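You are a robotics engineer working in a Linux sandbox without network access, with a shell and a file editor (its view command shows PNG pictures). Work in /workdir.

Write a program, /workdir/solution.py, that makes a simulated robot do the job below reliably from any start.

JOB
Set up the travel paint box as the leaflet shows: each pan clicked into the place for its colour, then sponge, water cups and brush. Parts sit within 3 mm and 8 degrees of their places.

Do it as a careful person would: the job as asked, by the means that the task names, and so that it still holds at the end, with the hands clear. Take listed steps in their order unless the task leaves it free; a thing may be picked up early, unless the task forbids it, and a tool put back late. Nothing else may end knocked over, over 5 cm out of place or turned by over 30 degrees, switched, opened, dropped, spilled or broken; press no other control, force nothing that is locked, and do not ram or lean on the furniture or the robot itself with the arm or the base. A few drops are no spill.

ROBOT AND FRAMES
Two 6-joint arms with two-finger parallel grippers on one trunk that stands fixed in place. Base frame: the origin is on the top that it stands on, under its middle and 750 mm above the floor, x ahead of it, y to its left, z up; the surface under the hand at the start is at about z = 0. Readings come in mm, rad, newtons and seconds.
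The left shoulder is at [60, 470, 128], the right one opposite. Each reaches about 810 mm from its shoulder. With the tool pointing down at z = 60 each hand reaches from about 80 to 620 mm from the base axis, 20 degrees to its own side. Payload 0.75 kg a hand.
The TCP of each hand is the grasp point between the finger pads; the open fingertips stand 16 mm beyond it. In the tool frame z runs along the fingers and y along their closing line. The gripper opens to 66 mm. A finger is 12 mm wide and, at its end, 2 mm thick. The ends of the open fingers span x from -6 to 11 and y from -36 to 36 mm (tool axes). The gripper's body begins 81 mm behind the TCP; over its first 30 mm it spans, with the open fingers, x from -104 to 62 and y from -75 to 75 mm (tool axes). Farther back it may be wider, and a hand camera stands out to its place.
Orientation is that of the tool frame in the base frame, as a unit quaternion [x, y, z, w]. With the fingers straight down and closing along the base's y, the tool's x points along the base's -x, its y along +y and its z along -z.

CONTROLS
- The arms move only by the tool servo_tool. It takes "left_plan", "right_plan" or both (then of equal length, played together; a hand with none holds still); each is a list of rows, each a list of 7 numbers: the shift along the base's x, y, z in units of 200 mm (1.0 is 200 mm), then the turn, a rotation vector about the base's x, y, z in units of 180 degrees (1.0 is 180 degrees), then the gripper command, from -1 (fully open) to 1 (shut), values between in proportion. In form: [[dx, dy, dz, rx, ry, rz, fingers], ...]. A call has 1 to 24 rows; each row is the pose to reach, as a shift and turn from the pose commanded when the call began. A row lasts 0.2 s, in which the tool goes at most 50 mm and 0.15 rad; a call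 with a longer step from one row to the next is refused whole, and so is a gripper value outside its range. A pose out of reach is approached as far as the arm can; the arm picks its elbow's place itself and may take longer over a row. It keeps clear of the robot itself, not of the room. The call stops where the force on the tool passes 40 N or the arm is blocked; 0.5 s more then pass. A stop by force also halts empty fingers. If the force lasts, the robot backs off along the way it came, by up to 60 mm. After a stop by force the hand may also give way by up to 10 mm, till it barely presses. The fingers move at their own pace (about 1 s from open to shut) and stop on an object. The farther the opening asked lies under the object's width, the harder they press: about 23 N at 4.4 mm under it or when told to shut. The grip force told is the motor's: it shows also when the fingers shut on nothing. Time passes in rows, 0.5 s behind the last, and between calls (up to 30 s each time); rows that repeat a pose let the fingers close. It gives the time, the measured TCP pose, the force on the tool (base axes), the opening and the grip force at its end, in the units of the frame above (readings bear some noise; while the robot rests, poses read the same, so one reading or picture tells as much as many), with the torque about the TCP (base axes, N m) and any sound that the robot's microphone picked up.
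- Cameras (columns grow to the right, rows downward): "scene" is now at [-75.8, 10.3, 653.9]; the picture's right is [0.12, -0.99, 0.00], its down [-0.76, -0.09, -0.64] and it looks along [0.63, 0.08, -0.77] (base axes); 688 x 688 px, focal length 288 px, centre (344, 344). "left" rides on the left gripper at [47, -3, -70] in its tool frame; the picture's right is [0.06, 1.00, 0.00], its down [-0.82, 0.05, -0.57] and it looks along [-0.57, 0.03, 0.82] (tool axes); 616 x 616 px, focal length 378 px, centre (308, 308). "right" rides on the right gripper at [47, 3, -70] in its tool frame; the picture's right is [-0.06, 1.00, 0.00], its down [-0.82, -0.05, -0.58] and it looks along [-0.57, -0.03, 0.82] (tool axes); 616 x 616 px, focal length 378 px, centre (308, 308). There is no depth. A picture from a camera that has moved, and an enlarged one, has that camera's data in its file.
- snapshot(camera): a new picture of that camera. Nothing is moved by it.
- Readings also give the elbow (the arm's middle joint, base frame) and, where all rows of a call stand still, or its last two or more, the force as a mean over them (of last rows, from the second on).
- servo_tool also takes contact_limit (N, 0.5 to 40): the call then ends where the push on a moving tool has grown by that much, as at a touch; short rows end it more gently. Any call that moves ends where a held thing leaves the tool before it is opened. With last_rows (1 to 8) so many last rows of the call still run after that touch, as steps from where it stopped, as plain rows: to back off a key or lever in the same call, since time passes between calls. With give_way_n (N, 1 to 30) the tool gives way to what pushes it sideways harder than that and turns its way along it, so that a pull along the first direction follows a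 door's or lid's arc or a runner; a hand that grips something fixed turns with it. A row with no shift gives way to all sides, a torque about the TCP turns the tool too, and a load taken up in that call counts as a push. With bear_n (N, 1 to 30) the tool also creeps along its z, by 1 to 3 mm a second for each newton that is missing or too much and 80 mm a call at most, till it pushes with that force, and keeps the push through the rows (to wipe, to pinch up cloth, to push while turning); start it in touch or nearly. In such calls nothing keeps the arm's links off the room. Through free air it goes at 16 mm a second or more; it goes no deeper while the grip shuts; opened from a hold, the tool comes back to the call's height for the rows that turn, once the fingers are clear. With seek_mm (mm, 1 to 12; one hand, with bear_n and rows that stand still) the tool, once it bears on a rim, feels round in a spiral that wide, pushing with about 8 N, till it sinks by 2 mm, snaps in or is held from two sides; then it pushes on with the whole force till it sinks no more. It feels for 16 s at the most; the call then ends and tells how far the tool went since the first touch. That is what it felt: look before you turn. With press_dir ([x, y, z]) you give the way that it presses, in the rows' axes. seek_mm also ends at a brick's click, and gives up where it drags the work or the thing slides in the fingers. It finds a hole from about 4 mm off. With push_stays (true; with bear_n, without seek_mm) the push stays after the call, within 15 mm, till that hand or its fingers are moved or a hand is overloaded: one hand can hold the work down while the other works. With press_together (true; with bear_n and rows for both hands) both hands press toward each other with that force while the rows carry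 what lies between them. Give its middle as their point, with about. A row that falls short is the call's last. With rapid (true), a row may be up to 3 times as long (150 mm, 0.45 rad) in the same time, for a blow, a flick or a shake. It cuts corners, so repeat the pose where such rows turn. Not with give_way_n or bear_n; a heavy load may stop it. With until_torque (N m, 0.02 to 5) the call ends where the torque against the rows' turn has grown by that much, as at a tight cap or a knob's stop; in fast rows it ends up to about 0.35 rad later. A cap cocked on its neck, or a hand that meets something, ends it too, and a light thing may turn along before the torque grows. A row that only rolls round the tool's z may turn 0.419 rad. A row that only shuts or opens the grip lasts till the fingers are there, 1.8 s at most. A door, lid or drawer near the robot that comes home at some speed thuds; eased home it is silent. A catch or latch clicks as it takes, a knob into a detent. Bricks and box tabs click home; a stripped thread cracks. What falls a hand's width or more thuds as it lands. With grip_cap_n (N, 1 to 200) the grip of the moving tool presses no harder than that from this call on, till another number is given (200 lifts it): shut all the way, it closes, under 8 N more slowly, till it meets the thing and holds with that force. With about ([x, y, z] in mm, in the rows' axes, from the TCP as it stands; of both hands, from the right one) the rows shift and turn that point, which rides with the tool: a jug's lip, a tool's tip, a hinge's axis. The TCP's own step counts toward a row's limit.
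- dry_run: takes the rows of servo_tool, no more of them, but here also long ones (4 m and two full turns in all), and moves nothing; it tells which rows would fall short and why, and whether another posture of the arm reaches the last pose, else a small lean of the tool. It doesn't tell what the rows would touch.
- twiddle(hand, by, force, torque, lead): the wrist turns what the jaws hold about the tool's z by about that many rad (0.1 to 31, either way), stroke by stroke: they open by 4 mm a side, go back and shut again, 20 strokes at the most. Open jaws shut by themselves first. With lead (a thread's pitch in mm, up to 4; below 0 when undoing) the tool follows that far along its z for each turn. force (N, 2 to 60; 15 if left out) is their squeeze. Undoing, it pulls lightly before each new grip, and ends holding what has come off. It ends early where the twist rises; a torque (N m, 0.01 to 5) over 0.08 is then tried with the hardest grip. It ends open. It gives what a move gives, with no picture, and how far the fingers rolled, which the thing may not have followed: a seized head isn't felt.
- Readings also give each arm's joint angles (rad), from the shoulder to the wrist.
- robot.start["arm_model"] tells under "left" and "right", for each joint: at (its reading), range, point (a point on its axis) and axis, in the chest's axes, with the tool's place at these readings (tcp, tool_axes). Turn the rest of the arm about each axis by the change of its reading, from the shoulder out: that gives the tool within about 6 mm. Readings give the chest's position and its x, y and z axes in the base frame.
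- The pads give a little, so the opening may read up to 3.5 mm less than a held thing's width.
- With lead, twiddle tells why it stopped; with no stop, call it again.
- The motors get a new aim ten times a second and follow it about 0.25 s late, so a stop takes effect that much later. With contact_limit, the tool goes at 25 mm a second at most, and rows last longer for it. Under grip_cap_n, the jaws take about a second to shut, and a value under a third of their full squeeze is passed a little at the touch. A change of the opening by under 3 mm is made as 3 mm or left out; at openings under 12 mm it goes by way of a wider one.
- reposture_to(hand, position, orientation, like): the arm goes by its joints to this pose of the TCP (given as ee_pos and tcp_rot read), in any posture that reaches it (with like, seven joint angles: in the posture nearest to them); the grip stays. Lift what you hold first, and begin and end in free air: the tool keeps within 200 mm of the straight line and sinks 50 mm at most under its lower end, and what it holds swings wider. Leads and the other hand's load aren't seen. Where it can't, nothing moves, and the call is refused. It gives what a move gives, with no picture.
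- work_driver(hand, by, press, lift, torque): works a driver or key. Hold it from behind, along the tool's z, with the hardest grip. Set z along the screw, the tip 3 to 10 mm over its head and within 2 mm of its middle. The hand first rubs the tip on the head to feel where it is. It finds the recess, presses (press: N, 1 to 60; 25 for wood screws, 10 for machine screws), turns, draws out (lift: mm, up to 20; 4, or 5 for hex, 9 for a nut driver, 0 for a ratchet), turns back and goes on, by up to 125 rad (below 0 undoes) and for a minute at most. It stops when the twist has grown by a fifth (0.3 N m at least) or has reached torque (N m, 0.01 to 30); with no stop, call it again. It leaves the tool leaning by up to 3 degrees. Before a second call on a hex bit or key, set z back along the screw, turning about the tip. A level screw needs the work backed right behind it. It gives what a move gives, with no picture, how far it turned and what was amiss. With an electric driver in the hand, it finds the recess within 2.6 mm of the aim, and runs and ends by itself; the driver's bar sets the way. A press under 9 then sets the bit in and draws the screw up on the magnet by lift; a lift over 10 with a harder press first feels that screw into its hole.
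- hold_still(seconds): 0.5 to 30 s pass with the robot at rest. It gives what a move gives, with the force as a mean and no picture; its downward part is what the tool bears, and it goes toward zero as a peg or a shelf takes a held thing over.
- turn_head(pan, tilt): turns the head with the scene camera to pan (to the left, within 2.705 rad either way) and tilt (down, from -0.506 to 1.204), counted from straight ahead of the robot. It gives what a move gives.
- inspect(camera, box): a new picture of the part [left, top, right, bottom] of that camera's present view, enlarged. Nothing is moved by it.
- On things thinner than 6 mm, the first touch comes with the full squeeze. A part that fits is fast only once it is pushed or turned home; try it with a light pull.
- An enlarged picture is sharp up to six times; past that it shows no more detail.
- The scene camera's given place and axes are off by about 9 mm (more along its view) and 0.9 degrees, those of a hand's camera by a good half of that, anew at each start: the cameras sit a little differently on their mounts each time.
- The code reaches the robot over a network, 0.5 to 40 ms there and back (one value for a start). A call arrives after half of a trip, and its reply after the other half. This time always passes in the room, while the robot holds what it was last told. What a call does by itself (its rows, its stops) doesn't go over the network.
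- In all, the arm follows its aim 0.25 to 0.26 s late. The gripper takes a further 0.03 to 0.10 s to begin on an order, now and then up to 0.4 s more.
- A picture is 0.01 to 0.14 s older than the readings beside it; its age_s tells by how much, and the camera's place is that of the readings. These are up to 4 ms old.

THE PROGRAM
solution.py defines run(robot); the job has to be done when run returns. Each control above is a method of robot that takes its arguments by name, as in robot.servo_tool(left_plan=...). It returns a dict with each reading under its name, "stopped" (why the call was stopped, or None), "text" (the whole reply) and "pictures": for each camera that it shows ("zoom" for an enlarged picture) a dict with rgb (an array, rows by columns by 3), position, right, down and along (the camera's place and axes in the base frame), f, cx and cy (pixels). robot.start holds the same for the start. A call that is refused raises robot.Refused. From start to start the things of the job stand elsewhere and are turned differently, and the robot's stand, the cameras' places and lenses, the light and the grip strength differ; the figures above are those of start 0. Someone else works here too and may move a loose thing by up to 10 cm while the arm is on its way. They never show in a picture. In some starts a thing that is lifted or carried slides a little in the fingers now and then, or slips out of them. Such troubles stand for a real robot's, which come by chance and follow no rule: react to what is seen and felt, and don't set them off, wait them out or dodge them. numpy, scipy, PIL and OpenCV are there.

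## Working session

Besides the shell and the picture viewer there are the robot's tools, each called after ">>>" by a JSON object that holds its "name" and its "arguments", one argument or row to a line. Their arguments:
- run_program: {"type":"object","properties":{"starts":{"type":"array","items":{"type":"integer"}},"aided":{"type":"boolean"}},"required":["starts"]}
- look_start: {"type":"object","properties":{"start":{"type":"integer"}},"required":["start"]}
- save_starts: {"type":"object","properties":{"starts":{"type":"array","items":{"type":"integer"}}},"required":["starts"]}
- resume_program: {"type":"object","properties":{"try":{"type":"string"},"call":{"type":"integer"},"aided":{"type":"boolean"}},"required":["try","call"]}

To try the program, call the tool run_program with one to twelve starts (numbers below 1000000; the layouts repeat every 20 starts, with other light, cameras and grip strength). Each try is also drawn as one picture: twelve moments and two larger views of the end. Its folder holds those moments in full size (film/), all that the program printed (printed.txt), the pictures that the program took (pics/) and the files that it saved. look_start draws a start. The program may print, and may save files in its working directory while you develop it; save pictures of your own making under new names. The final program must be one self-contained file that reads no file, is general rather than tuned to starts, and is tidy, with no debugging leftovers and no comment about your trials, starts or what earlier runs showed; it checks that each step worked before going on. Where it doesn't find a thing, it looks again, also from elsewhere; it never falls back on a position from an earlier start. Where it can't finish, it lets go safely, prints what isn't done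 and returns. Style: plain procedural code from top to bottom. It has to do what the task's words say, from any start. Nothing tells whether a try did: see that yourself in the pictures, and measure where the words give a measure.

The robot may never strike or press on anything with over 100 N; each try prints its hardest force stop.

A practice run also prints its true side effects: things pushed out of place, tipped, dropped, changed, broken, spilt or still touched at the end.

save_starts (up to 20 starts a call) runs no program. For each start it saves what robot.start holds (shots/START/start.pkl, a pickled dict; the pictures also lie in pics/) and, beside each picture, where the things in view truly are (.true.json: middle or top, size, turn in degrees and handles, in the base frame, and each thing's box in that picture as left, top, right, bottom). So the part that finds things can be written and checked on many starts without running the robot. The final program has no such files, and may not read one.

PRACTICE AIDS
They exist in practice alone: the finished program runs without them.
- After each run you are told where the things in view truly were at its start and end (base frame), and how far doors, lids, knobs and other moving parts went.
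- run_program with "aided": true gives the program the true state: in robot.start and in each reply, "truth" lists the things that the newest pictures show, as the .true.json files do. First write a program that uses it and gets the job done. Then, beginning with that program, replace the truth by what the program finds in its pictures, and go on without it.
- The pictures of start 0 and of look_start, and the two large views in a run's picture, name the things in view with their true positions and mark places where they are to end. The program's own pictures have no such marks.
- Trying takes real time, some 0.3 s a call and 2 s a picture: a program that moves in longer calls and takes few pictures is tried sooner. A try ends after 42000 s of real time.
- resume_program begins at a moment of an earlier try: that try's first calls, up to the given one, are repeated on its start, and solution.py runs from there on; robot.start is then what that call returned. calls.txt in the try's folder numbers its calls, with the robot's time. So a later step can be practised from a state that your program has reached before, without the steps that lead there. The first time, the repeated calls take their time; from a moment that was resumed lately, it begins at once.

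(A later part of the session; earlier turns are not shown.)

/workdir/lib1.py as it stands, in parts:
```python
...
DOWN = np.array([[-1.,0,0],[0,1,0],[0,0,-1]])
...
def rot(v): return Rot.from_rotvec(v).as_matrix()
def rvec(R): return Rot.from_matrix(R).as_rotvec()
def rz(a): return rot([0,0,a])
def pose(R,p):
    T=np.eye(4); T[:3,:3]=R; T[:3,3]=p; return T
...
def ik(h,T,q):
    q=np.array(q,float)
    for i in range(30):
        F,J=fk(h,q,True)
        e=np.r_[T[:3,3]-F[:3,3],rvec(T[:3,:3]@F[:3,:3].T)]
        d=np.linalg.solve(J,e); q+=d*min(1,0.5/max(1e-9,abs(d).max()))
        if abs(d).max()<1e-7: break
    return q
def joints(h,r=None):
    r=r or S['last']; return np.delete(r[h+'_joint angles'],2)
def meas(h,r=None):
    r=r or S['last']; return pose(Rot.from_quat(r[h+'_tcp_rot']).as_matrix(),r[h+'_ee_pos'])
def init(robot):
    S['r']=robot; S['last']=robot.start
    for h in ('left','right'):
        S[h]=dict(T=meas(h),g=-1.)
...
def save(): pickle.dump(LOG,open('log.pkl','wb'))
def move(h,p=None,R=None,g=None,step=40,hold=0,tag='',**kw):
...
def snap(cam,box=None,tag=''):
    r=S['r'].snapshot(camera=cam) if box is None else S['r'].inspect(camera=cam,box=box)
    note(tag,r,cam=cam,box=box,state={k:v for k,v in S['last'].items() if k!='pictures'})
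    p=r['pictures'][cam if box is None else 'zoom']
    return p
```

```bash
cd /workdir; python3 -c "import matplotlib; print(matplotlib.__version__)"; cat > an1.py <<'E'
from lib1 import *
import sys
L=pickle.load(open(sys.argv[1]+'/log.pkl','rb'))
h='left'
np.set_printoptions(linewidth=220,suppress=True,precision=1)
for j in range(6):
    c=[];m=[]
    for d in L:
        if d['tag']==f'j{j}':
            q=ik(h,d['cmd'][h],joints(h,d)); c.append(q[j]); m.append(joints(h,d)[j])
    c=np.array(c);m=np.array(m); c0=c[-1]
    if j==0: print('cmd',' '.join('%3d'%round(x) for x in (c-c0)*1000))
    print('j',j,' '.join('%3d'%round(x) for x in (m-c0)*1000))
for d in L[-5:]: print(d['left_ee_pos'],d['left_joint angles'],d['left_wrist_force'])
E
python3 an1.py runs/005_start0
```

```text
cmd   4   8  12  16  20  24  28  32  36  40  36  32  28  24  20  16  12   8   4   0  -4  -8 -12 -16 -20 -24 -28 -32 -36 -40 -36 -32 -28 -24 -20 -16 -12  -8  -4   0
j 0   2   4  11  14  18  19  23  28  33  37  37  37  33  30  26  23  18  14  11   7   2  -3  -5 -10 -14 -19 -24 -28 -33 -35 -35 -33 -30 -26 -21 -17 -14 -10  -3  -2
j 1  28  28  28  28  28  28  29  35  43  43  43  43  43  43  43  43  43  43  41  40  40  31  31  31  21  19  19  14  10   3   1   1   1   1   1   1   1   1   1   5
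j 2   5  12  16  21  25  25  26  30  35  42  42  42  40  33  32  30  23  14  12   9   7   5   4  -5  -5 -14 -16 -23 -28 -30 -30 -30 -28 -24 -19 -16 -10   0   0   2
j 3  -2   3   9  14  14  19  24  30  30  35  35  35  28  28  17  17  17   7   7   7  -2  -2 -10 -10 -17 -17 -28 -30 -38 -38 -38 -33 -33 -28 -23 -19 -17 -12  -7  -5
j 4   2   5   7  12  12  23  23  31  31  35  35  35  31  31  30  23  23   5   7   7   7 -11  -9  -9 -11 -12 -23 -28 -28 -28 -32 -32 -32 -30 -19 -19 -19  -9  -9  -9
j 5  -1   8   8  15  15  22  22  29  32  36  36  36  31  31  25  22  22  15   8   3   1  -4  -4 -11 -16 -16 -23 -27 -27 -30 -30 -30 -30 -23 -23 -15 -15  -9  -9  -2
[299.6, 90.8, 121.6] [1.009, 0.356, 0.0, 1.438, -0.003, 1.368, -0.565] [-0.8, 1.7, -0.7]
[299.9, 90.6, 121.9] [1.009, 0.358, 0.0, 1.438, -0.003, 1.368, -0.565] [-0.5, 1.0, -0.2]
[300.0, 90.5, 121.9] [1.009, 0.358, 0.0, 1.438, -0.005, 1.368, -0.565] [-0.5, 0.7, -0.8]
[300.1, 90.5, 121.9] [1.009, 0.358, 0.0, 1.436, -0.005, 1.368, -0.565] [-0.2, 0.8, 0.8]
[300.1, 90.4, 121.9] [1.009, 0.358, 0.0, 1.436, -0.005, 1.368, -0.565] [-0.7, 1.6, 0.1]Traceback (most recent call last):
  File "<string>", line 1, in <module>
    import matplotlib; print(matplotlib.__version__)
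    ^^^^^^^^^^^^^^^^^
ModuleNotFoundError: No module named 'matplotlib'
```

```bash
cd /workdir
cat lib1.py > solution.py; cat >> solution.py <<'E'
def run(robot):
    init(robot)
    move('right',[300,-500,300],DOWN)
    h='left'; y0=90
    ry=lambda d: rot([0,np.radians(d),0]); rx=lambda d: rot([np.radians(d),0,0]); z=lambda d: rz(np.radians(d))
    P=[([300,y0,140],ry(35)@DOWN),([300,y0,90],ry(35)@DOWN),([240,y0,110],DOWN),([240,y0,70],DOWN),([240,y0+60,70],DOWN),([240,y0-50,70],DOWN),
       ([280,y0,110],z(-45)@DOWN),([280,y0+30,110],z(-90)@DOWN),([260,y0+40,70],z(-90)@DOWN),([310,y0+40,70],z(-90)@DOWN),([260,y0-20,70],z(-90)@DOWN),([290,y0,110],z(-90)@ry(30)@DOWN),([290,y0+60,110],z(-90)@ry(-20)@DOWN),
       ([290,y0+60,110],z(-90)@rx(20)@DOWN),([290,y0+60,110],z(-90)@rx(-20)@DOWN),([330,y0+30,110],z(-135)@DOWN),([340,y0,110],z(-180)@DOWN),([280,y0,110],z(-90)@DOWN),([260,y0,110],DOWN),([280,y0-20,110],z(45)@DOWN),([280,y0-30,110],z(90)@DOWN),([260,y0-30,70],z(90)@DOWN),([310,y0+20,70],z(90)@DOWN),([290,y0,110],z(90)@ry(30)@DOWN)]
    for i,(p,R) in enumerate(P):
        move(h,p,R); snap(h,tag='box')
        if i in (1,3,8):
            for b in ([108,50,308,250],[308,50,508,250]): snap(h,b,tag='zoom')
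    move(h,[300,300,200],DOWN)
    for g in (-1,-0.5,0,0.5,1):
        move(h,g=g,hold=5); snap(h,tag='fing'); snap(h,[128,140,488,500],tag='fingz')
    move(h,[300,500,300],DOWN)
    h='right'
    for i,(p,R) in enumerate([([240,0,110],DOWN),([280,0,110],z(45)@DOWN),([280,0,110],z(90)@DOWN),([260,30,80],z(90)@DOWN),([290,70,110],z(90)@ry(-20)@DOWN),([290,70,110],z(90)@ry(-35)@DOWN)]):
        move(h,p,R); snap(h,tag='box')
    save()
E
```

```text
(no output)
```

>>> {"name": "run_program", "arguments": {
  "starts": [0]
}}

```text
start 0: the program ran to its end; ended at 62 s after 84 calls; force stops 0; side effects: none; picture: runs/006_start0/film.png
truly, at the start (base frame, mm): firm sponge block middle [478.0, 361.0, 23.0], turned -134.0 degrees; small water cup middle [397.0, -95.0, 27.0], turned -90.0 degrees; small water cup middle [196.0, -210.0, 27.0], turned 40.0 degrees; short travel brush middle [466.0, -122.0, 28.0], turned -90.0 degrees; white full pan middle [413.0, -153.0, 19.0], turned 179.0 degrees; yellow full pan middle [156.0, 171.0, 6.0], turned -30.0 degrees; orange full pan middle [365.0, -231.0, 13.0], turned 178.0 degrees; red full pan middle [197.0, 406.0, 15.0], turned -22.0 degrees; pink full pan middle [403.0, 359.0, 19.0], turned 30.0 degrees; purple full pan middle [368.0, -176.0, 19.0], turned 17.0 degrees; blue full pan middle [180.0, 72.0, 13.0], turned -122.0 degrees; teal full pan middle [273.0, -126.0, 19.0], turned -126.0 degrees; green full pan middle [199.0, 2.0, 19.0], turned 93.0 degrees; brown full pan middle [446.0, 279.0, 19.0], turned -13.0 degrees; grey full pan middle [355.0, 390.0, 19.0], turned 37.0 degrees; black full pan middle [249.0, -230.0, 13.0], turned 0.0 degrees
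truly, at the end (base frame, mm): firm sponge block middle [478.0, 361.0, 23.0], turned -134.0 degrees; small water cup middle [397.0, -95.0, 27.0], turned -90.0 degrees; small water cup middle [196.0, -210.0, 27.0], turned 40.0 degrees; yellow full pan middle [156.0, 171.0, 6.0], turned -30.0 degrees; orange full pan middle [365.0, -231.0, 13.0], turned 178.0 degrees; red full pan middle [197.0, 406.0, 15.0], turned -22.0 degrees; pink full pan middle [403.0, 359.0, 19.0], turned 30.0 degrees; purple full pan middle [368.0, -176.0, 19.0], turned 17.0 degrees; blue full pan middle [180.0, 72.0, 13.0], turned -122.0 degrees; teal full pan middle [273.0, -126.0, 19.0], turned -126.0 degrees; green full pan middle [199.0, 2.0, 19.0], turned 93.0 degrees; brown full pan middle [446.0, 279.0, 19.0], turned -13.0 degrees; grey full pan middle [355.0, 390.0, 19.0], turned 37.0 degrees; black full pan middle [249.0, -230.0, 13.0], turned 0.0 degrees; travel paint box middle [292.0, 90.0, 22.0], turned -90.0 degrees; travel paint box lid middle [416.0, 90.0, 14.0], turned to 180.0 degrees (shut 0.0, open 180.0)
truly, parts that move: travel paint box lid turns from 0 (shut) to 180 (open) degrees: 180 at the start, 180 to 180 on the way, 180 at the end
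```

```bash
cd /workdir; cat > dev.py <<'E'
import numpy as np, cv2, json, glob, pickle, os
np.set_printoptions(linewidth=200,suppress=True,precision=2)
def loadpic(fn):
    p=json.load(open(fn[:-4]+'.json'))
    for k in ('position','right','down','along'): p[k]=np.array(p[k])
    p['rgb']=cv2.imread(fn)[:,:,::-1].copy(); p['fn']=fn
    return p
def pics(d,pat='*'): return [loadpic(f) for f in sorted(glob.glob(f'{d}/pics/{pat}.png'),key=lambda f:(int(os.path.basename(f).split('_')[0]),f))]
def show(ims,cols=3,size=None,fn='/tmp/v.png'):
    ims=[cv2.resize(i,(size,size),interpolation=cv2.INTER_AREA) if size else i for i in ims]
    H=max(i.shape[0] for i in ims);W=max(i.shape[1] for i in ims)
    cols=min(cols,len(ims)); rows=(len(ims)+cols-1)//cols
    M=np.zeros((rows*H,cols*W,3),np.uint8)
    for k,i in enumerate(ims):
        if i.ndim==2: i=np.dstack([i]*3)
        M[k//cols*H:k//cols*H+i.shape[0],k%cols*W:k%cols*W+i.shape[1]]=i
    cv2.imwrite(fn,M[:,:,::-1])
E
ls runs/006_start0/pics | grep png | tr '\n' ' '; python3 -c "
from dev import *
P=pics('runs/006_start0','*zoom'); L=pics('runs/006_start0','*left')
show([L[2]['rgb'],P[0]['rgb'],P[1]['rgb'],L[9]['rgb'],P[4]['rgb'],P[5]['rgb']])"
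```

```text
000_left.png 000_right.png 000_scene.png 003_left.png 005_left.png 006_zoom.png 007_zoom.png 010_left.png 012_left.png 013_zoom.png 014_zoom.png 016_left.png 018_left.png 020_left.png 023_left.png 025_left.png 026_zoom.png 027_zoom.png 029_left.png 031_left.png 033_left.png 036_left.png 038_left.png 040_left.png 042_left.png 045_left.png 047_left.png 050_left.png 052_left.png 054_left.png 056_left.png 059_left.png 061_left.png 065_left.png 066_zoom.png 068_left.png 069_zoom.png 071_left.png 072_zoom.png 075_left.png 076_zoom.png 078_left.png 079_zoom.png 083_right.png 085_right.png 087_right.png 089_right.png 092_right.png 094_right.png 
```

View /tmp/v.png

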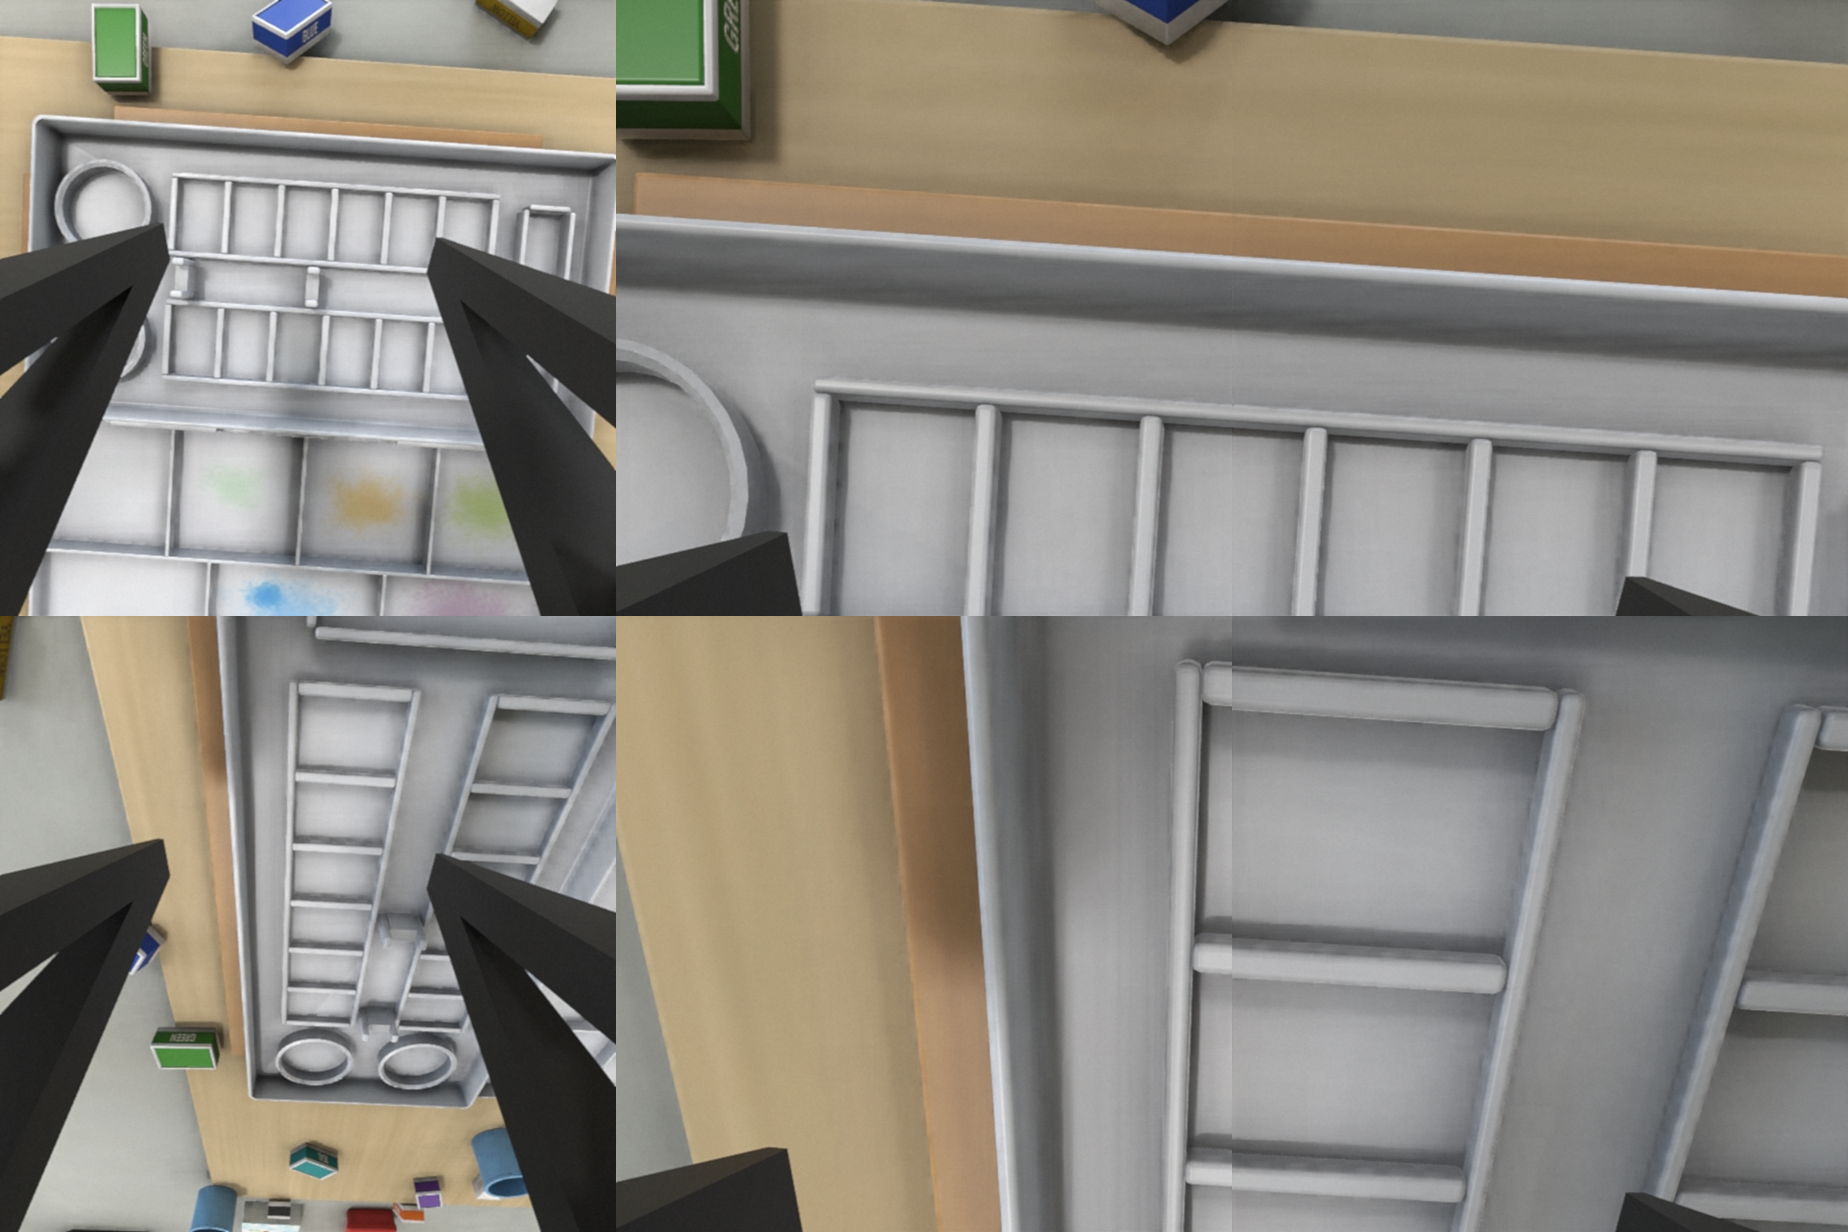

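```bash
cd /workdir
cat >> dev.py <<'E'
from scipy.spatial.transform import Rotation as Rot
def camT(p):
    T=np.eye(4); T[:3,:3]=Rot.from_matrix(np.c_[p['right'],p['down'],p['along']]).as_matrix(); T[:3,3]=p['position']; return T
def proj(p,T,X):
    c=(X-T[:3,3])@T[:3,:3]; return c[...,:2]/c[...,2:]*p['f']+[p['cx']-.5,p['cy']-.5]
def rect(p,T,z,x0,x1,y0,y1,s):
    xs=np.arange(x1,x0,-1/s); ys=np.arange(y1,y0,-1/s)
    X=np.stack(np.broadcast_arrays(xs[:,None],ys[None,:],z),-1).astype(float)
    u=proj(p,T,X).astype(np.float32)
    return cv2.remap(p['rgb'],u[...,0],u[...,1],cv2.INTER_CUBIC)
E
python3 -c "
from dev import *
p=loadpic('runs/003_start0/pics/005_zoom.png')
im=rect(p,camT(p),19,200,370,-40,220,5)
for x in range(200,371,10): cv2.line(im,(0,(370-x)*5),(15,(370-x)*5),(255,0,0)); cv2.putText(im,str(x),(16,(370-x)*5+4),0,.4,(255,0,0))
for y in range(-40,221,10): cv2.line(im,((220-y)*5,0),((220-y)*5,15),(255,0,0)); cv2.putText(im,str(y),((220-y)*5-8,28),0,.4,(255,0,0))
show([im])"; python3 - <<'E'
import json,glob
seen=set()
for f in glob.glob('/workdir/shots/*/pics/*.true.json'):
    for t in json.load(open(f))['things']:
        k=(t['name'],tuple(t['size']))
        if k not in seen and 'pan' not in k[0]: seen.add(k); print(t)
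E
```

```text
{'name': 'firm sponge block', 'centre': [427.0, 371.0, 23.0], 'size': [16.0, 76.0, 20.0], 'yaw': -112.0, 'tilt': 0, 'foot_top_z': [13.0, 33.0], 'box': [221, 254, 251, 282]}
{'name': 'small water cup', 'centre': [393.0, -164.0, 27.0], 'size': [34.0, 34.0, 29.0], 'yaw': -127.0, 'tilt': 0, 'foot_top_z': [13.0, 42.0], 'box': [464, 308, 485, 329]}
{'name': 'short travel brush', 'centre': [466.0, -122.0, 28.0], 'size': [142.0, 9.0, 9.0], 'yaw': -90.0, 'tilt': 9, 'foot_top_z': [23.0, 33.0], 'box': [424, 283, 489, 295]}
```

View /tmp/v.png

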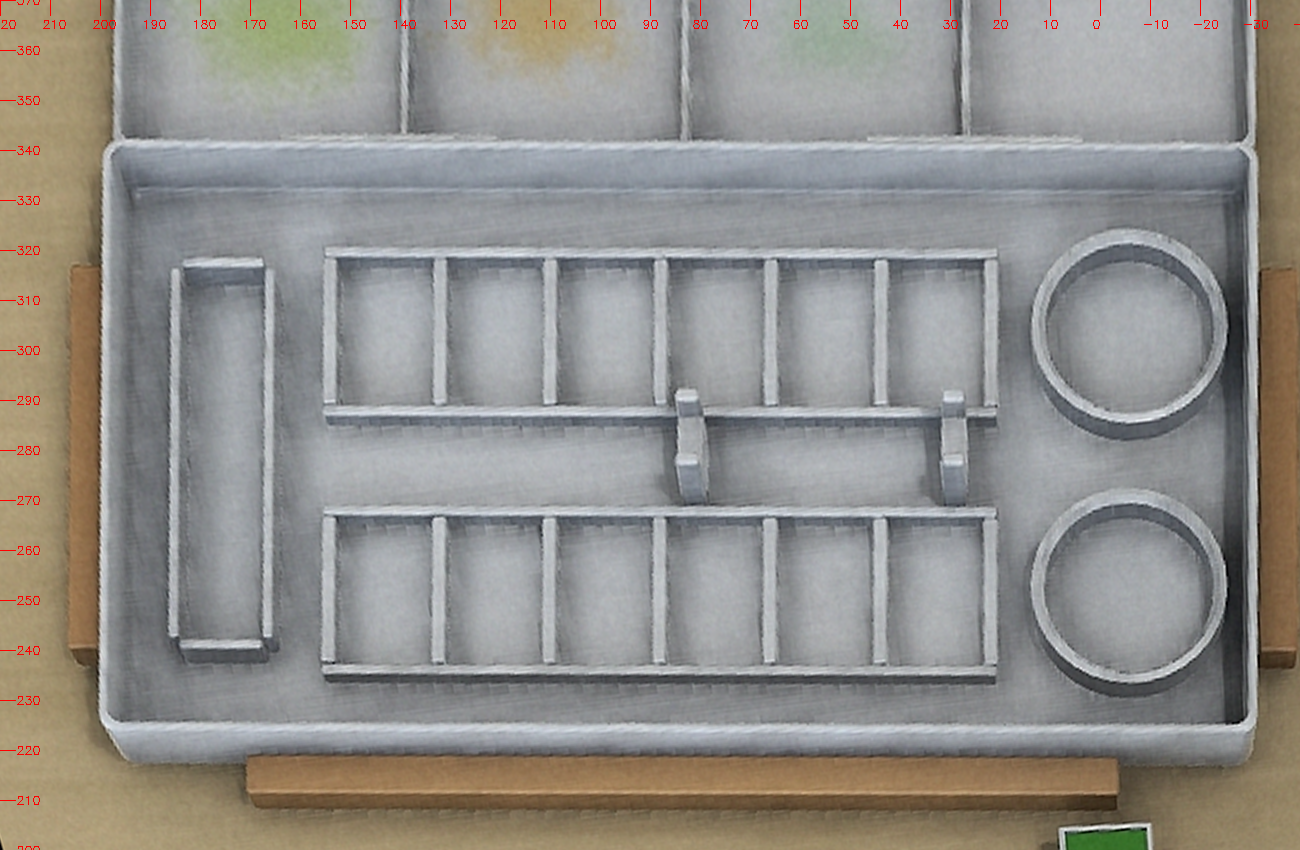

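```bash
cd /workdir; cat > boxfit0.py <<'E'
from dev import *
from lib1 import *
from scipy.optimize import least_squares
from scipy.ndimage import gaussian_filter1d, minimum_filter1d
names='c row half zr zl sy sw zs sx ze cy cx cr zc bx by zb'.split()
P0=dict(c=4,row=26,half=15.9,zr=0,zl=0,sy=91.5,sw=9.3,zs=2,sx=38.5,ze=4,cy=-90,cx=26,cr=18.5,zc=3,bx=57,by=114.5,zb=12)
def seg(a,b,n):
    a=np.array(a,float);b=np.array(b,float); t=(np.arange(n)+.5)/n
    return np.c_[a+t[:,None]*(b-a),np.tile((b-a)/np.linalg.norm(b-a),(n,1))]
def model(P):
    g=type('g',(),P);L=[]
    for s in (1,-1):
        for k in range(7): L.append(seg([s*g.row-13,g.c+22*(k-3),g.zr],[s*g.row+13,g.c+22*(k-3),g.zr],7))
        for t in (1,-1): L.append(seg([s*g.row+t*g.half,g.c-66,g.zl],[s*g.row+t*g.half,g.c+66,g.zl],30))
        L.append(seg([-34,g.sy+s*g.sw,g.zs],[34,g.sy+s*g.sw,g.zs],16))
        L.append(seg([s*g.sx,g.sy-7,g.ze],[s*g.sx,g.sy+7,g.ze],5))
        a=np.arange(30)*np.pi/15
        L.append(np.c_[s*g.cx+g.cr*np.cos(a),g.cy+g.cr*np.sin(a),0*a+g.zc,-np.sin(a),np.cos(a),0*a])
        L.append(seg([s*g.bx,-108,g.zb],[s*g.bx,108,g.zb],30)); L.append(seg([-50,s*g.by,g.zb],[50,s*g.by,g.zb],16))
    return np.vstack(L)
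def delta(x): return pose(rot(x[3:]/100),x[:3])
def measure(p,T,M,R):
    g=p.setdefault('g',np.log(cv2.GaussianBlur(p['rgb'].astype(np.float32).mean(2),(0,0),.7)+10))
    u=proj(p,T,M[:,:3]); z=(M[:,:3]-T[:3,3])@T[:3,2]
    t=proj(p,T,M[:,:3]+M[:,3:])-u; n=t[:,::-1]*[1,-1]; n/=np.linalg.norm(n,axis=1)[:,None]
    k=p['f']/z; s=np.arange(-R-3,R+3.01,.2)
    q=u[:,None,None]+(n*k[:,None])[:,None,None]*s[None,:,None,None]+t[:,None,None]*np.array([-1.5,-.75,0,.75,1.5])[None,None,:,None]
    q=q.reshape(len(u),-1,2).astype(np.float32)
    v=cv2.remap(g,q[...,0],q[...,1],cv2.INTER_LINEAR,borderValue=0).reshape(len(u),len(s),5).mean(2)
    r=-gaussian_filter1d(v,4,order=2,axis=1)*16
    r=np.where(abs(s)<=R,r,-1)*(minimum_filter1d(v,21,axis=1)>np.log(70))
    i=np.argmax(np.minimum(r,.1+r*.05)*np.exp(-.5*(s/R)**2*(R>1.6)),1).clip(1,len(s)-2); a=np.arange(len(u))
    l,c,h=r[a,i-1],r[a,i],r[a,i+1]
    ok=(c>.012)&(z>20)&(l>0)&(h>0)
    d=s[i]+.2*np.clip((l-h)/(2*(l-2*c+h)-1e-9),-1,1)
    return ok,u+n*(d*k)[:,None],n/k[:,None]
def refine(p,T,M,Rs=(5,3,2,1.5,1)):
    for R in Rs:
        ok,u,n=measure(p,T,M,R)
        if ok.sum()<20: return T,0,9
        f=lambda x:((proj(p,delta(x)@T,M[ok,:3])-u[ok])*n[ok]).sum(1)
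        x=least_squares(f,np.zeros(6),loss='cauchy',f_scale=R/5).x; r=f(x); T=delta(x)@T
    return T,(abs(r)<.4).sum(),np.median(abs(r))
def draw(p,T,M):
    im=p['rgb'].copy()
    for u in proj(p,T,M[:,:3]):
        if abs(u).max()<2000: cv2.circle(im,tuple(np.int32(np.round(u*8))),8,(255,0,0),-1,cv2.LINE_AA,3)
    return im
if __name__=='__main__':
    import sys,itertools
    d='runs/006_start0'
    L=[l for l in pickle.load(open(d+'/log.pkl','rb')) if l['pics']]
    Ps=pics(d)[3:]; V=[(l,p) for l,p in zip(L,Ps) if l['tag']=='box']
    M=model(P0); B=pose(np.eye(3),[292,90,18]); Ts=[]
    for l,p in V:
        T0=np.linalg.inv(B)@camT(p); best=None
        tcp=np.linalg.inv(B)@meas(l['cam'],l['state'])
        for dx,dy in itertools.product(range(-24,25,6),range(-24,25,8)):
            T,n,m=refine(p,delta(np.array([dx,dy,0,0,0,0.]))@T0,M[::3],(6,5,3,2))
            if best is None or n>best[1]: best=T,n,m
        T,n,m=refine(p,best[0],M); Ts.append(T); print(p['fn'][-13:],n,round(m,2),flush=True)
    pickle.dump(Ts,open('/tmp/Ts.pkl','wb'))
    show([draw(p,T,M) for (l,p),T in zip(V,Ts)],6,300)
E
time python3 boxfit0.py | tr '\n' ';'
```

```text
/003_left.png 285 0.08;/005_left.png 262 0.1;/010_left.png 211 0.07;/012_left.png 195 0.06;/016_left.png 168 0.08;/018_left.png 150 0.15;/020_left.png 219 0.16;/023_left.png 264 0.13;/025_left.png 203 0.12;/029_left.png 246 0.15;/031_left.png 155 0.15;/033_left.png 304 0.13;/036_left.png 253 0.14;/038_left.png 258 0.13;/040_left.png 245 0.18;/042_left.png 251 0.15;/045_left.png 231 0.07;/047_left.png 216 0.14;/050_left.png 236 0.08;/052_left.png 230 0.09;/054_left.png 282 0.06;/056_left.png 244 0.07;/059_left.png 193 0.06;/061_left.png 290 0.11;083_right.png 136 0.17;085_right.png 183 0.07;087_right.png 294 0.07;089_right.png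 250 0.07;092_right.png 209 0.07;094_right.png 191 0.06;
real	1m47.770s
user	1m47.604s
sys	0m0.303s
```

View /tmp/v.png

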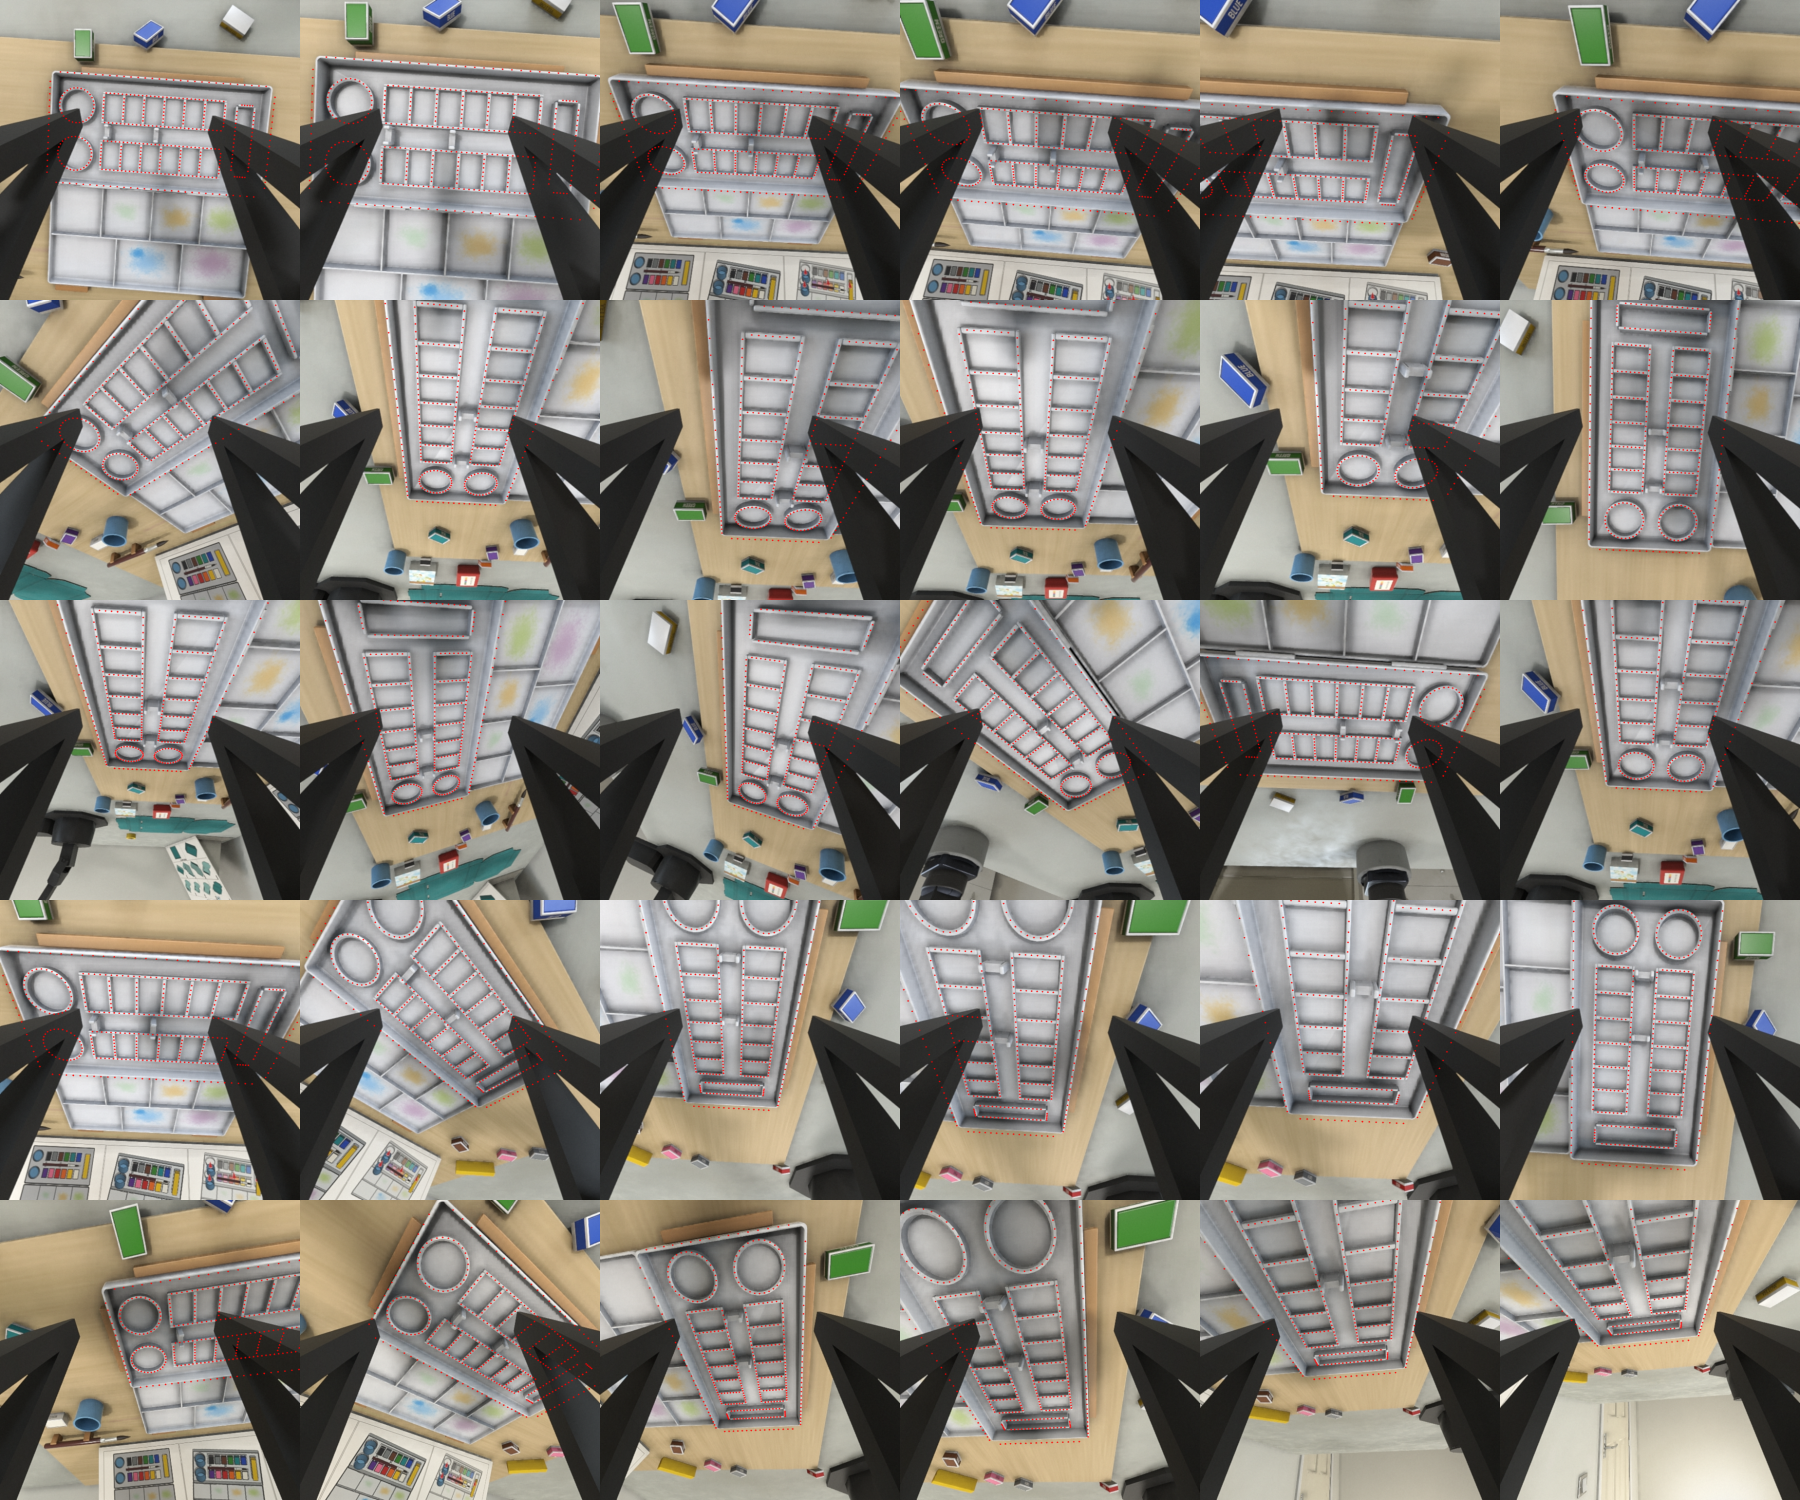

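```bash
cd /workdir; cat > boxfit1.py <<'E'
from boxfit0 import *
from scipy.sparse import lil_matrix
d='runs/006_start0'
L=[l for l in pickle.load(open(d+'/log.pkl','rb')) if l['pics']]
Ps=pics(d)[3:]; V=[(l,p) for l,p in zip(L,Ps) if l['tag']=='box']
Ts=pickle.load(open('/tmp/Ts.pkl','rb'))
P=dict(P0); P.update(bx=55.5,by=112.5,zb=14)
free=[n for n in names if n not in('zr',)]
for R in (3,3,2,1.5,1,1):
    M=model(P); ms=[measure(p,T,M,R) for (l,p),T in zip(V,Ts)]
    def f(x):
        Q=dict(P); Q.update(zip(free,x)); M=model(Q)
        return np.concatenate([((proj(p,T,M[ok,:3])-u[ok])*n[ok]).sum(1) for (l,p),T,(ok,u,n) in zip(V,Ts,ms)])
    for it in range(4):
        x=least_squares(f,[P[n] for n in free],loss='cauchy',f_scale=R/5).x; P.update(zip(free,x)); M=model(P)
        for i,((l,p),(ok,u,n)) in enumerate(zip(V,ms)):
            g=lambda x:((proj(p,delta(x)@Ts[i],M[ok,:3])-u[ok])*n[ok]).sum(1)
            Ts[i]=delta(least_squares(g,np.zeros(6),loss='cauchy',f_scale=R/5).x)@Ts[i]
    r=f(x); print(len(r),np.median(abs(r)).round(3),{k:round(float(v),2) for k,v in P.items()})
pickle.dump((P,Ts),open('boxfit1.pkl','wb'))
B=pose(np.eye(3),[292,90,18])
for (l,p),T in zip(V,Ts):
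    h=l['cam']; tool=meas(h,l['state']); C=camT(p); he=np.linalg.inv(tool)@C
    true=B@T@np.linalg.inv(he)
    E=np.linalg.inv(tool)@true
    print(h[0],tool[:3,3].round(0),joints(h,l['state']),'dp',(true[:3,3]-tool[:3,3]).round(1),'dR',np.degrees(rvec(true[:3,:3]@tool[:3,:3].T)).round(1),'tool',E[:3,3].round(1),np.degrees(rvec(E[:3,:3])).round(1))
print(he)
E
python3 boxfit1.py
```

```text
8778 0.077 {'c': 3.93, 'row': 26.04, 'half': 15.97, 'zr': 0.0, 'zl': 0.19, 'sy': 91.01, 'sw': 9.38, 'zs': 2.38, 'sx': 38.22, 'ze': 2.73, 'cy': -89.73, 'cx': 26.04, 'cr': 18.32, 'zc': 2.31, 'bx': 57.44, 'by': 113.61, 'zb': 9.65}
9071 0.079 {'c': 3.94, 'row': 26.04, 'half': 15.97, 'zr': 0.0, 'zl': 0.23, 'sy': 90.85, 'sw': 9.41, 'zs': 2.81, 'sx': 38.21, 'ze': 2.73, 'cy': -89.55, 'cx': 26.01, 'cr': 18.23, 'zc': 2.0, 'bx': 57.91, 'by': 113.56, 'zb': 8.82}
9098 0.078 {'c': 4.0, 'row': 26.03, 'half': 15.97, 'zr': 0.0, 'zl': 0.24, 'sy': 90.87, 'sw': 9.41, 'zs': 2.83, 'sx': 38.2, 'ze': 2.75, 'cy': -89.46, 'cx': 26.01, 'cr': 18.21, 'zc': 1.96, 'bx': 57.94, 'by': 113.56, 'zb': 8.75}
9010 0.075 {'c': 4.06, 'row': 26.02, 'half': 15.97, 'zr': 0.0, 'zl': 0.25, 'sy': 90.89, 'sw': 9.4, 'zs': 2.81, 'sx': 38.18, 'ze': 2.75, 'cy': -89.33, 'cx': 26.0, 'cr': 18.17, 'zc': 2.02, 'bx': 57.93, 'by': 113.61, 'zb': 8.73}
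8962 0.069 {'c': 4.1, 'row': 26.02, 'half': 15.97, 'zr': 0.0, 'zl': 0.26, 'sy': 90.91, 'sw': 9.38, 'zs': 2.77, 'sx': 38.16, 'ze': 2.75, 'cy': -89.29, 'cx': 26.01, 'cr': 18.17, 'zc': 2.05, 'bx': 57.92, 'by': 113.67, 'zb': 8.75}
8947 0.069 {'c': 4.13, 'row': 26.01, 'half': 15.96, 'zr': 0.0, 'zl': 0.27, 'sy': 90.93, 'sw': 9.38, 'zs': 2.75, 'sx': 38.15, 'ze': 2.76, 'cy': -89.26, 'cx': 26.01, 'cr': 18.17, 'zc': 2.06, 'bx': 57.91, 'by': 113.67, 'zb': 8.76}
l [302.  88. 148.] [0.82 0.6  1.07 0.45 1.86 0.87] dp [ -4.   -5.7 -12.1] dR [-1.5 -2.3  0.7] tool [-3.4 -5.5 12.4] [ 1.6 -2.3  0.3]
l [298.  91. 101.] [0.82 0.62 1.19 0.44 1.74 0.81] dp [ -3.8  -5.  -10.7] dR [-1.4 -2.4  0.7] tool [-2.9 -4.8 11.1] [ 1.5 -2.3  0.3]
l [239.  92. 106.] [1.13 0.27 1.62 0.   1.27 1.12] dp [-0.3 -7.  -6.4] dR [-2.1 -1.2 -0.2] tool [ 0.2 -7.1  6.2] [ 2.1 -1.2  0.2]
l [238.  92.  82.] [ 1.13  0.27  1.71 -0.    1.14  1.13] dp [-0.5 -7.  -5.1] dR [-2.1 -1.3 -0.3] tool [ 0.6 -7.   5.2] [ 2.1 -1.3  0.3]
l [236. 151.  68.] [ 1.07  0.15  1.93 -0.    1.07  1.07] dp [ 0.3 -9.6 -5. ] dR [-2.  -1.4 -0.3] tool [-0.3 -9.6  4.9] [ 2.  -1.4  0.3]
l [239.  46.  78.] [ 1.17  0.41  1.5  -0.    1.21  1.17] dp [-0.9 -4.3 -5.4] dR [-2.3 -1.3 -0.3] tool [ 1.  -4.2  5.4] [ 2.3 -1.3  0.3]
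l [279.  89. 103.] [1.04 0.34 1.53 0.02 1.29 0.25] dp [-0.6 -9.4 -6.1] dR [-2.2 -1.5 -0.2] tool [-6.3 -7.   6.1] [ 0.5 -2.6  0.2]
l [278. 119. 105.] [ 1.    0.27  1.64  0.02  1.28 -0.57] dp [ -2.  -13.   -6.7] dR [-2.3 -1.5 -0.1] tool [-13.1  -1.8   6.5] [-1.5 -2.3  0.2]
l [257. 133.  68.] [ 1.03  0.25  1.8   0.02  1.14 -0.55] dp [ -1.4 -13.5  -5. ] dR [-2.2 -1.4 -0.2] tool [-13.6  -1.3   4.8] [-1.4 -2.2  0.3]
l [304. 134.  76.] [ 0.93  0.29  1.7   0.02  1.16 -0.65] dp [ -2.7 -12.9  -5.5] dR [-2.1 -1.7 -0.2] tool [-12.8  -2.6   5.7] [-1.7 -2.1  0.3]
l [256.  75.  75.] [ 1.1   0.37  1.58  0.02  1.2  -0.48] dp [ -1.1 -10.6  -5.1] dR [-2.3 -1.1 -0.1] tool [-10.6  -1.    5.2] [-1.1 -2.3  0.2]
l [287.  93. 115.] [ 1.11  0.67  1.03 -0.2   1.92 -0.47] dp [ -3.4  -9.2 -12.3] dR [-2.8 -0.9 -0.8] tool [-14.1  -3.2   6.3] [-1.2 -2.8  0.3]
l [289. 151. 108.] [ 0.82  0.06  1.95  0.32  0.94 -0.92] dp [ -0.1 -13.1  -3.9] dR [-1.4 -2.2  0.3] tool [-11.1   0.2   7.9] [-2.1 -1.4  0.5]
l [287. 154. 116.] [ 1.09  0.07  1.91 -0.32  1.03 -0.34] dp [ -3.5 -14.9  -5.1] dR [-2.3 -0.9 -1.1] tool [-14.9  -4.9   3.9] [-0.9 -2.6  0.4]
l [287. 152. 116.] [ 0.81  0.32  1.57  0.27  1.52 -0.81] dp [ -2.1 -12.5  -9.4] dR [-1.8 -2.2  0.4] tool [-12.4   1.4   9.6] [-2.2 -1.8  0.3]
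l [328. 124. 113.] [ 0.9   0.34  1.49  0.02  1.36 -1.45] dp [ -6.4 -12.6  -7.3] dR [-2.2 -1.5 -0.1] tool [-13.4   4.7   7.3] [-2.6 -0.5  0.2]
l [338.  94. 114.] [ 0.93  0.44  1.33  0.    1.4  -2.2 ] dp [ -9.2 -10.   -7.4] dR [-2.3 -1.4 -0.2] tool [-9.2 10.1  7.3] [-2.3  1.3  0.2]
l [280.  92. 103.] [ 1.03  0.35  1.52  0.02  1.32 -0.55] dp [ -2.3 -12.   -6.8] dR [-2.4 -1.5 -0.3] tool [-12.2  -2.    6.6] [-1.5 -2.3  0.4]
l [260.  91. 105.] [ 1.09  0.3   1.58 -0.    1.27  1.08] dp [-0.7 -6.7 -6.3] dR [-2.  -1.5 -0.3] tool [ 0.6 -6.8  6.2] [ 2.  -1.5  0.3]
l [276.  73. 116.] [ 1.08  0.36  1.46 -0.02  1.33  1.86] dp [-3.5 -4.  -6.9] dR [-2.  -1.1 -0.3] tool [ 5.4 -0.4  6.8] [2.2 0.6 0.3]
l [280.  64. 115.] [ 1.09  0.4   1.39 -0.02  1.36  2.65] dp [-6.8 -4.2 -7.2] dR [-2.1 -1.  -0.4] tool [4.4 6.8 7. ] [1.  2.1 0.4]
l [261.  62.  80.] [ 1.12  0.41  1.5  -0.02  1.24  2.7 ] dp [-6.3 -4.4 -5.7] dR [-2.1 -0.9 -0.4] tool [4.6 6.4 5.5] [0.9 2.1 0.3]
l [306. 109.  63.] [ 0.98  0.4   1.58 -0.02  1.21  2.56] dp [-7.9 -6.4 -5.2] dR [-2.  -1.4 -0.4] tool [6.6 7.9 4.9] [1.4 1.9 0.4]
l [288.  90. 104.] [0.9  0.14 1.9  0.41 0.78 2.23] dp [-4.3 -4.2 -5.3] dR [-1.1 -1.9  0.4] tool [1.3 4.3 6.7] [1.8 1.1 0.5]
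r [239.  -4. 113.] [ 1.21  0.53  1.2  -0.    1.42  1.21] dp [  1.9  13.9 -10.5] dR [ 1.9 -2.6 -4.5] tool [-1.8 13.9 10.5] [-1.9 -2.5  4.5]
r [276.  -4. 110.] [1.13 0.58 1.1  0.01 1.45 0.35] dp [ -1.9  17.5 -11.5] dR [ 1.5 -3.3 -4.6] tool [-11.   13.7  11.6] [ 1.3 -3.4  4.6]
r [277.  -4. 110.] [ 1.13  0.6   1.08  0.01  1.47 -0.44] dp [ -5.5  17.5 -11.7] dR [ 1.6 -3.6 -4.7] tool [-17.4   5.4  11.8] [ 3.6 -1.7  4.7]
r [260.  24.  79.] [ 1.18  0.7   1.01  0.01  1.45 -0.39] dp [ -6.3  16.8 -10.5] dR [ 1.8 -3.5 -4.5] tool [-16.8   6.1  10.6] [ 3.5 -1.8  4.5]
r [289.  67.  87.] [ 1.11  0.68  1.04  0.18  1.16 -0.51] dp [-7.7 17.5 -7.3] dR [ 1.3 -2.  -4.7] tool [-14.4   7.4  12.4] [ 3.4 -1.5  3.9]
r [287.  68.  87.] [ 1.07  0.55  1.36  0.42  0.78 -0.73] dp [-8.1 17.1 -4.5] dR [ 1.  -0.7 -4.4] tool [-11.8   7.8  13.3] [ 3.  -1.1  3.2]
[[ -0.06  -0.82  -0.58  47.38]
 [  1.    -0.05  -0.03   3.13]
 [  0.    -0.58   0.82 -69.17]
 [  0.     0.     0.     1.  ]]
```

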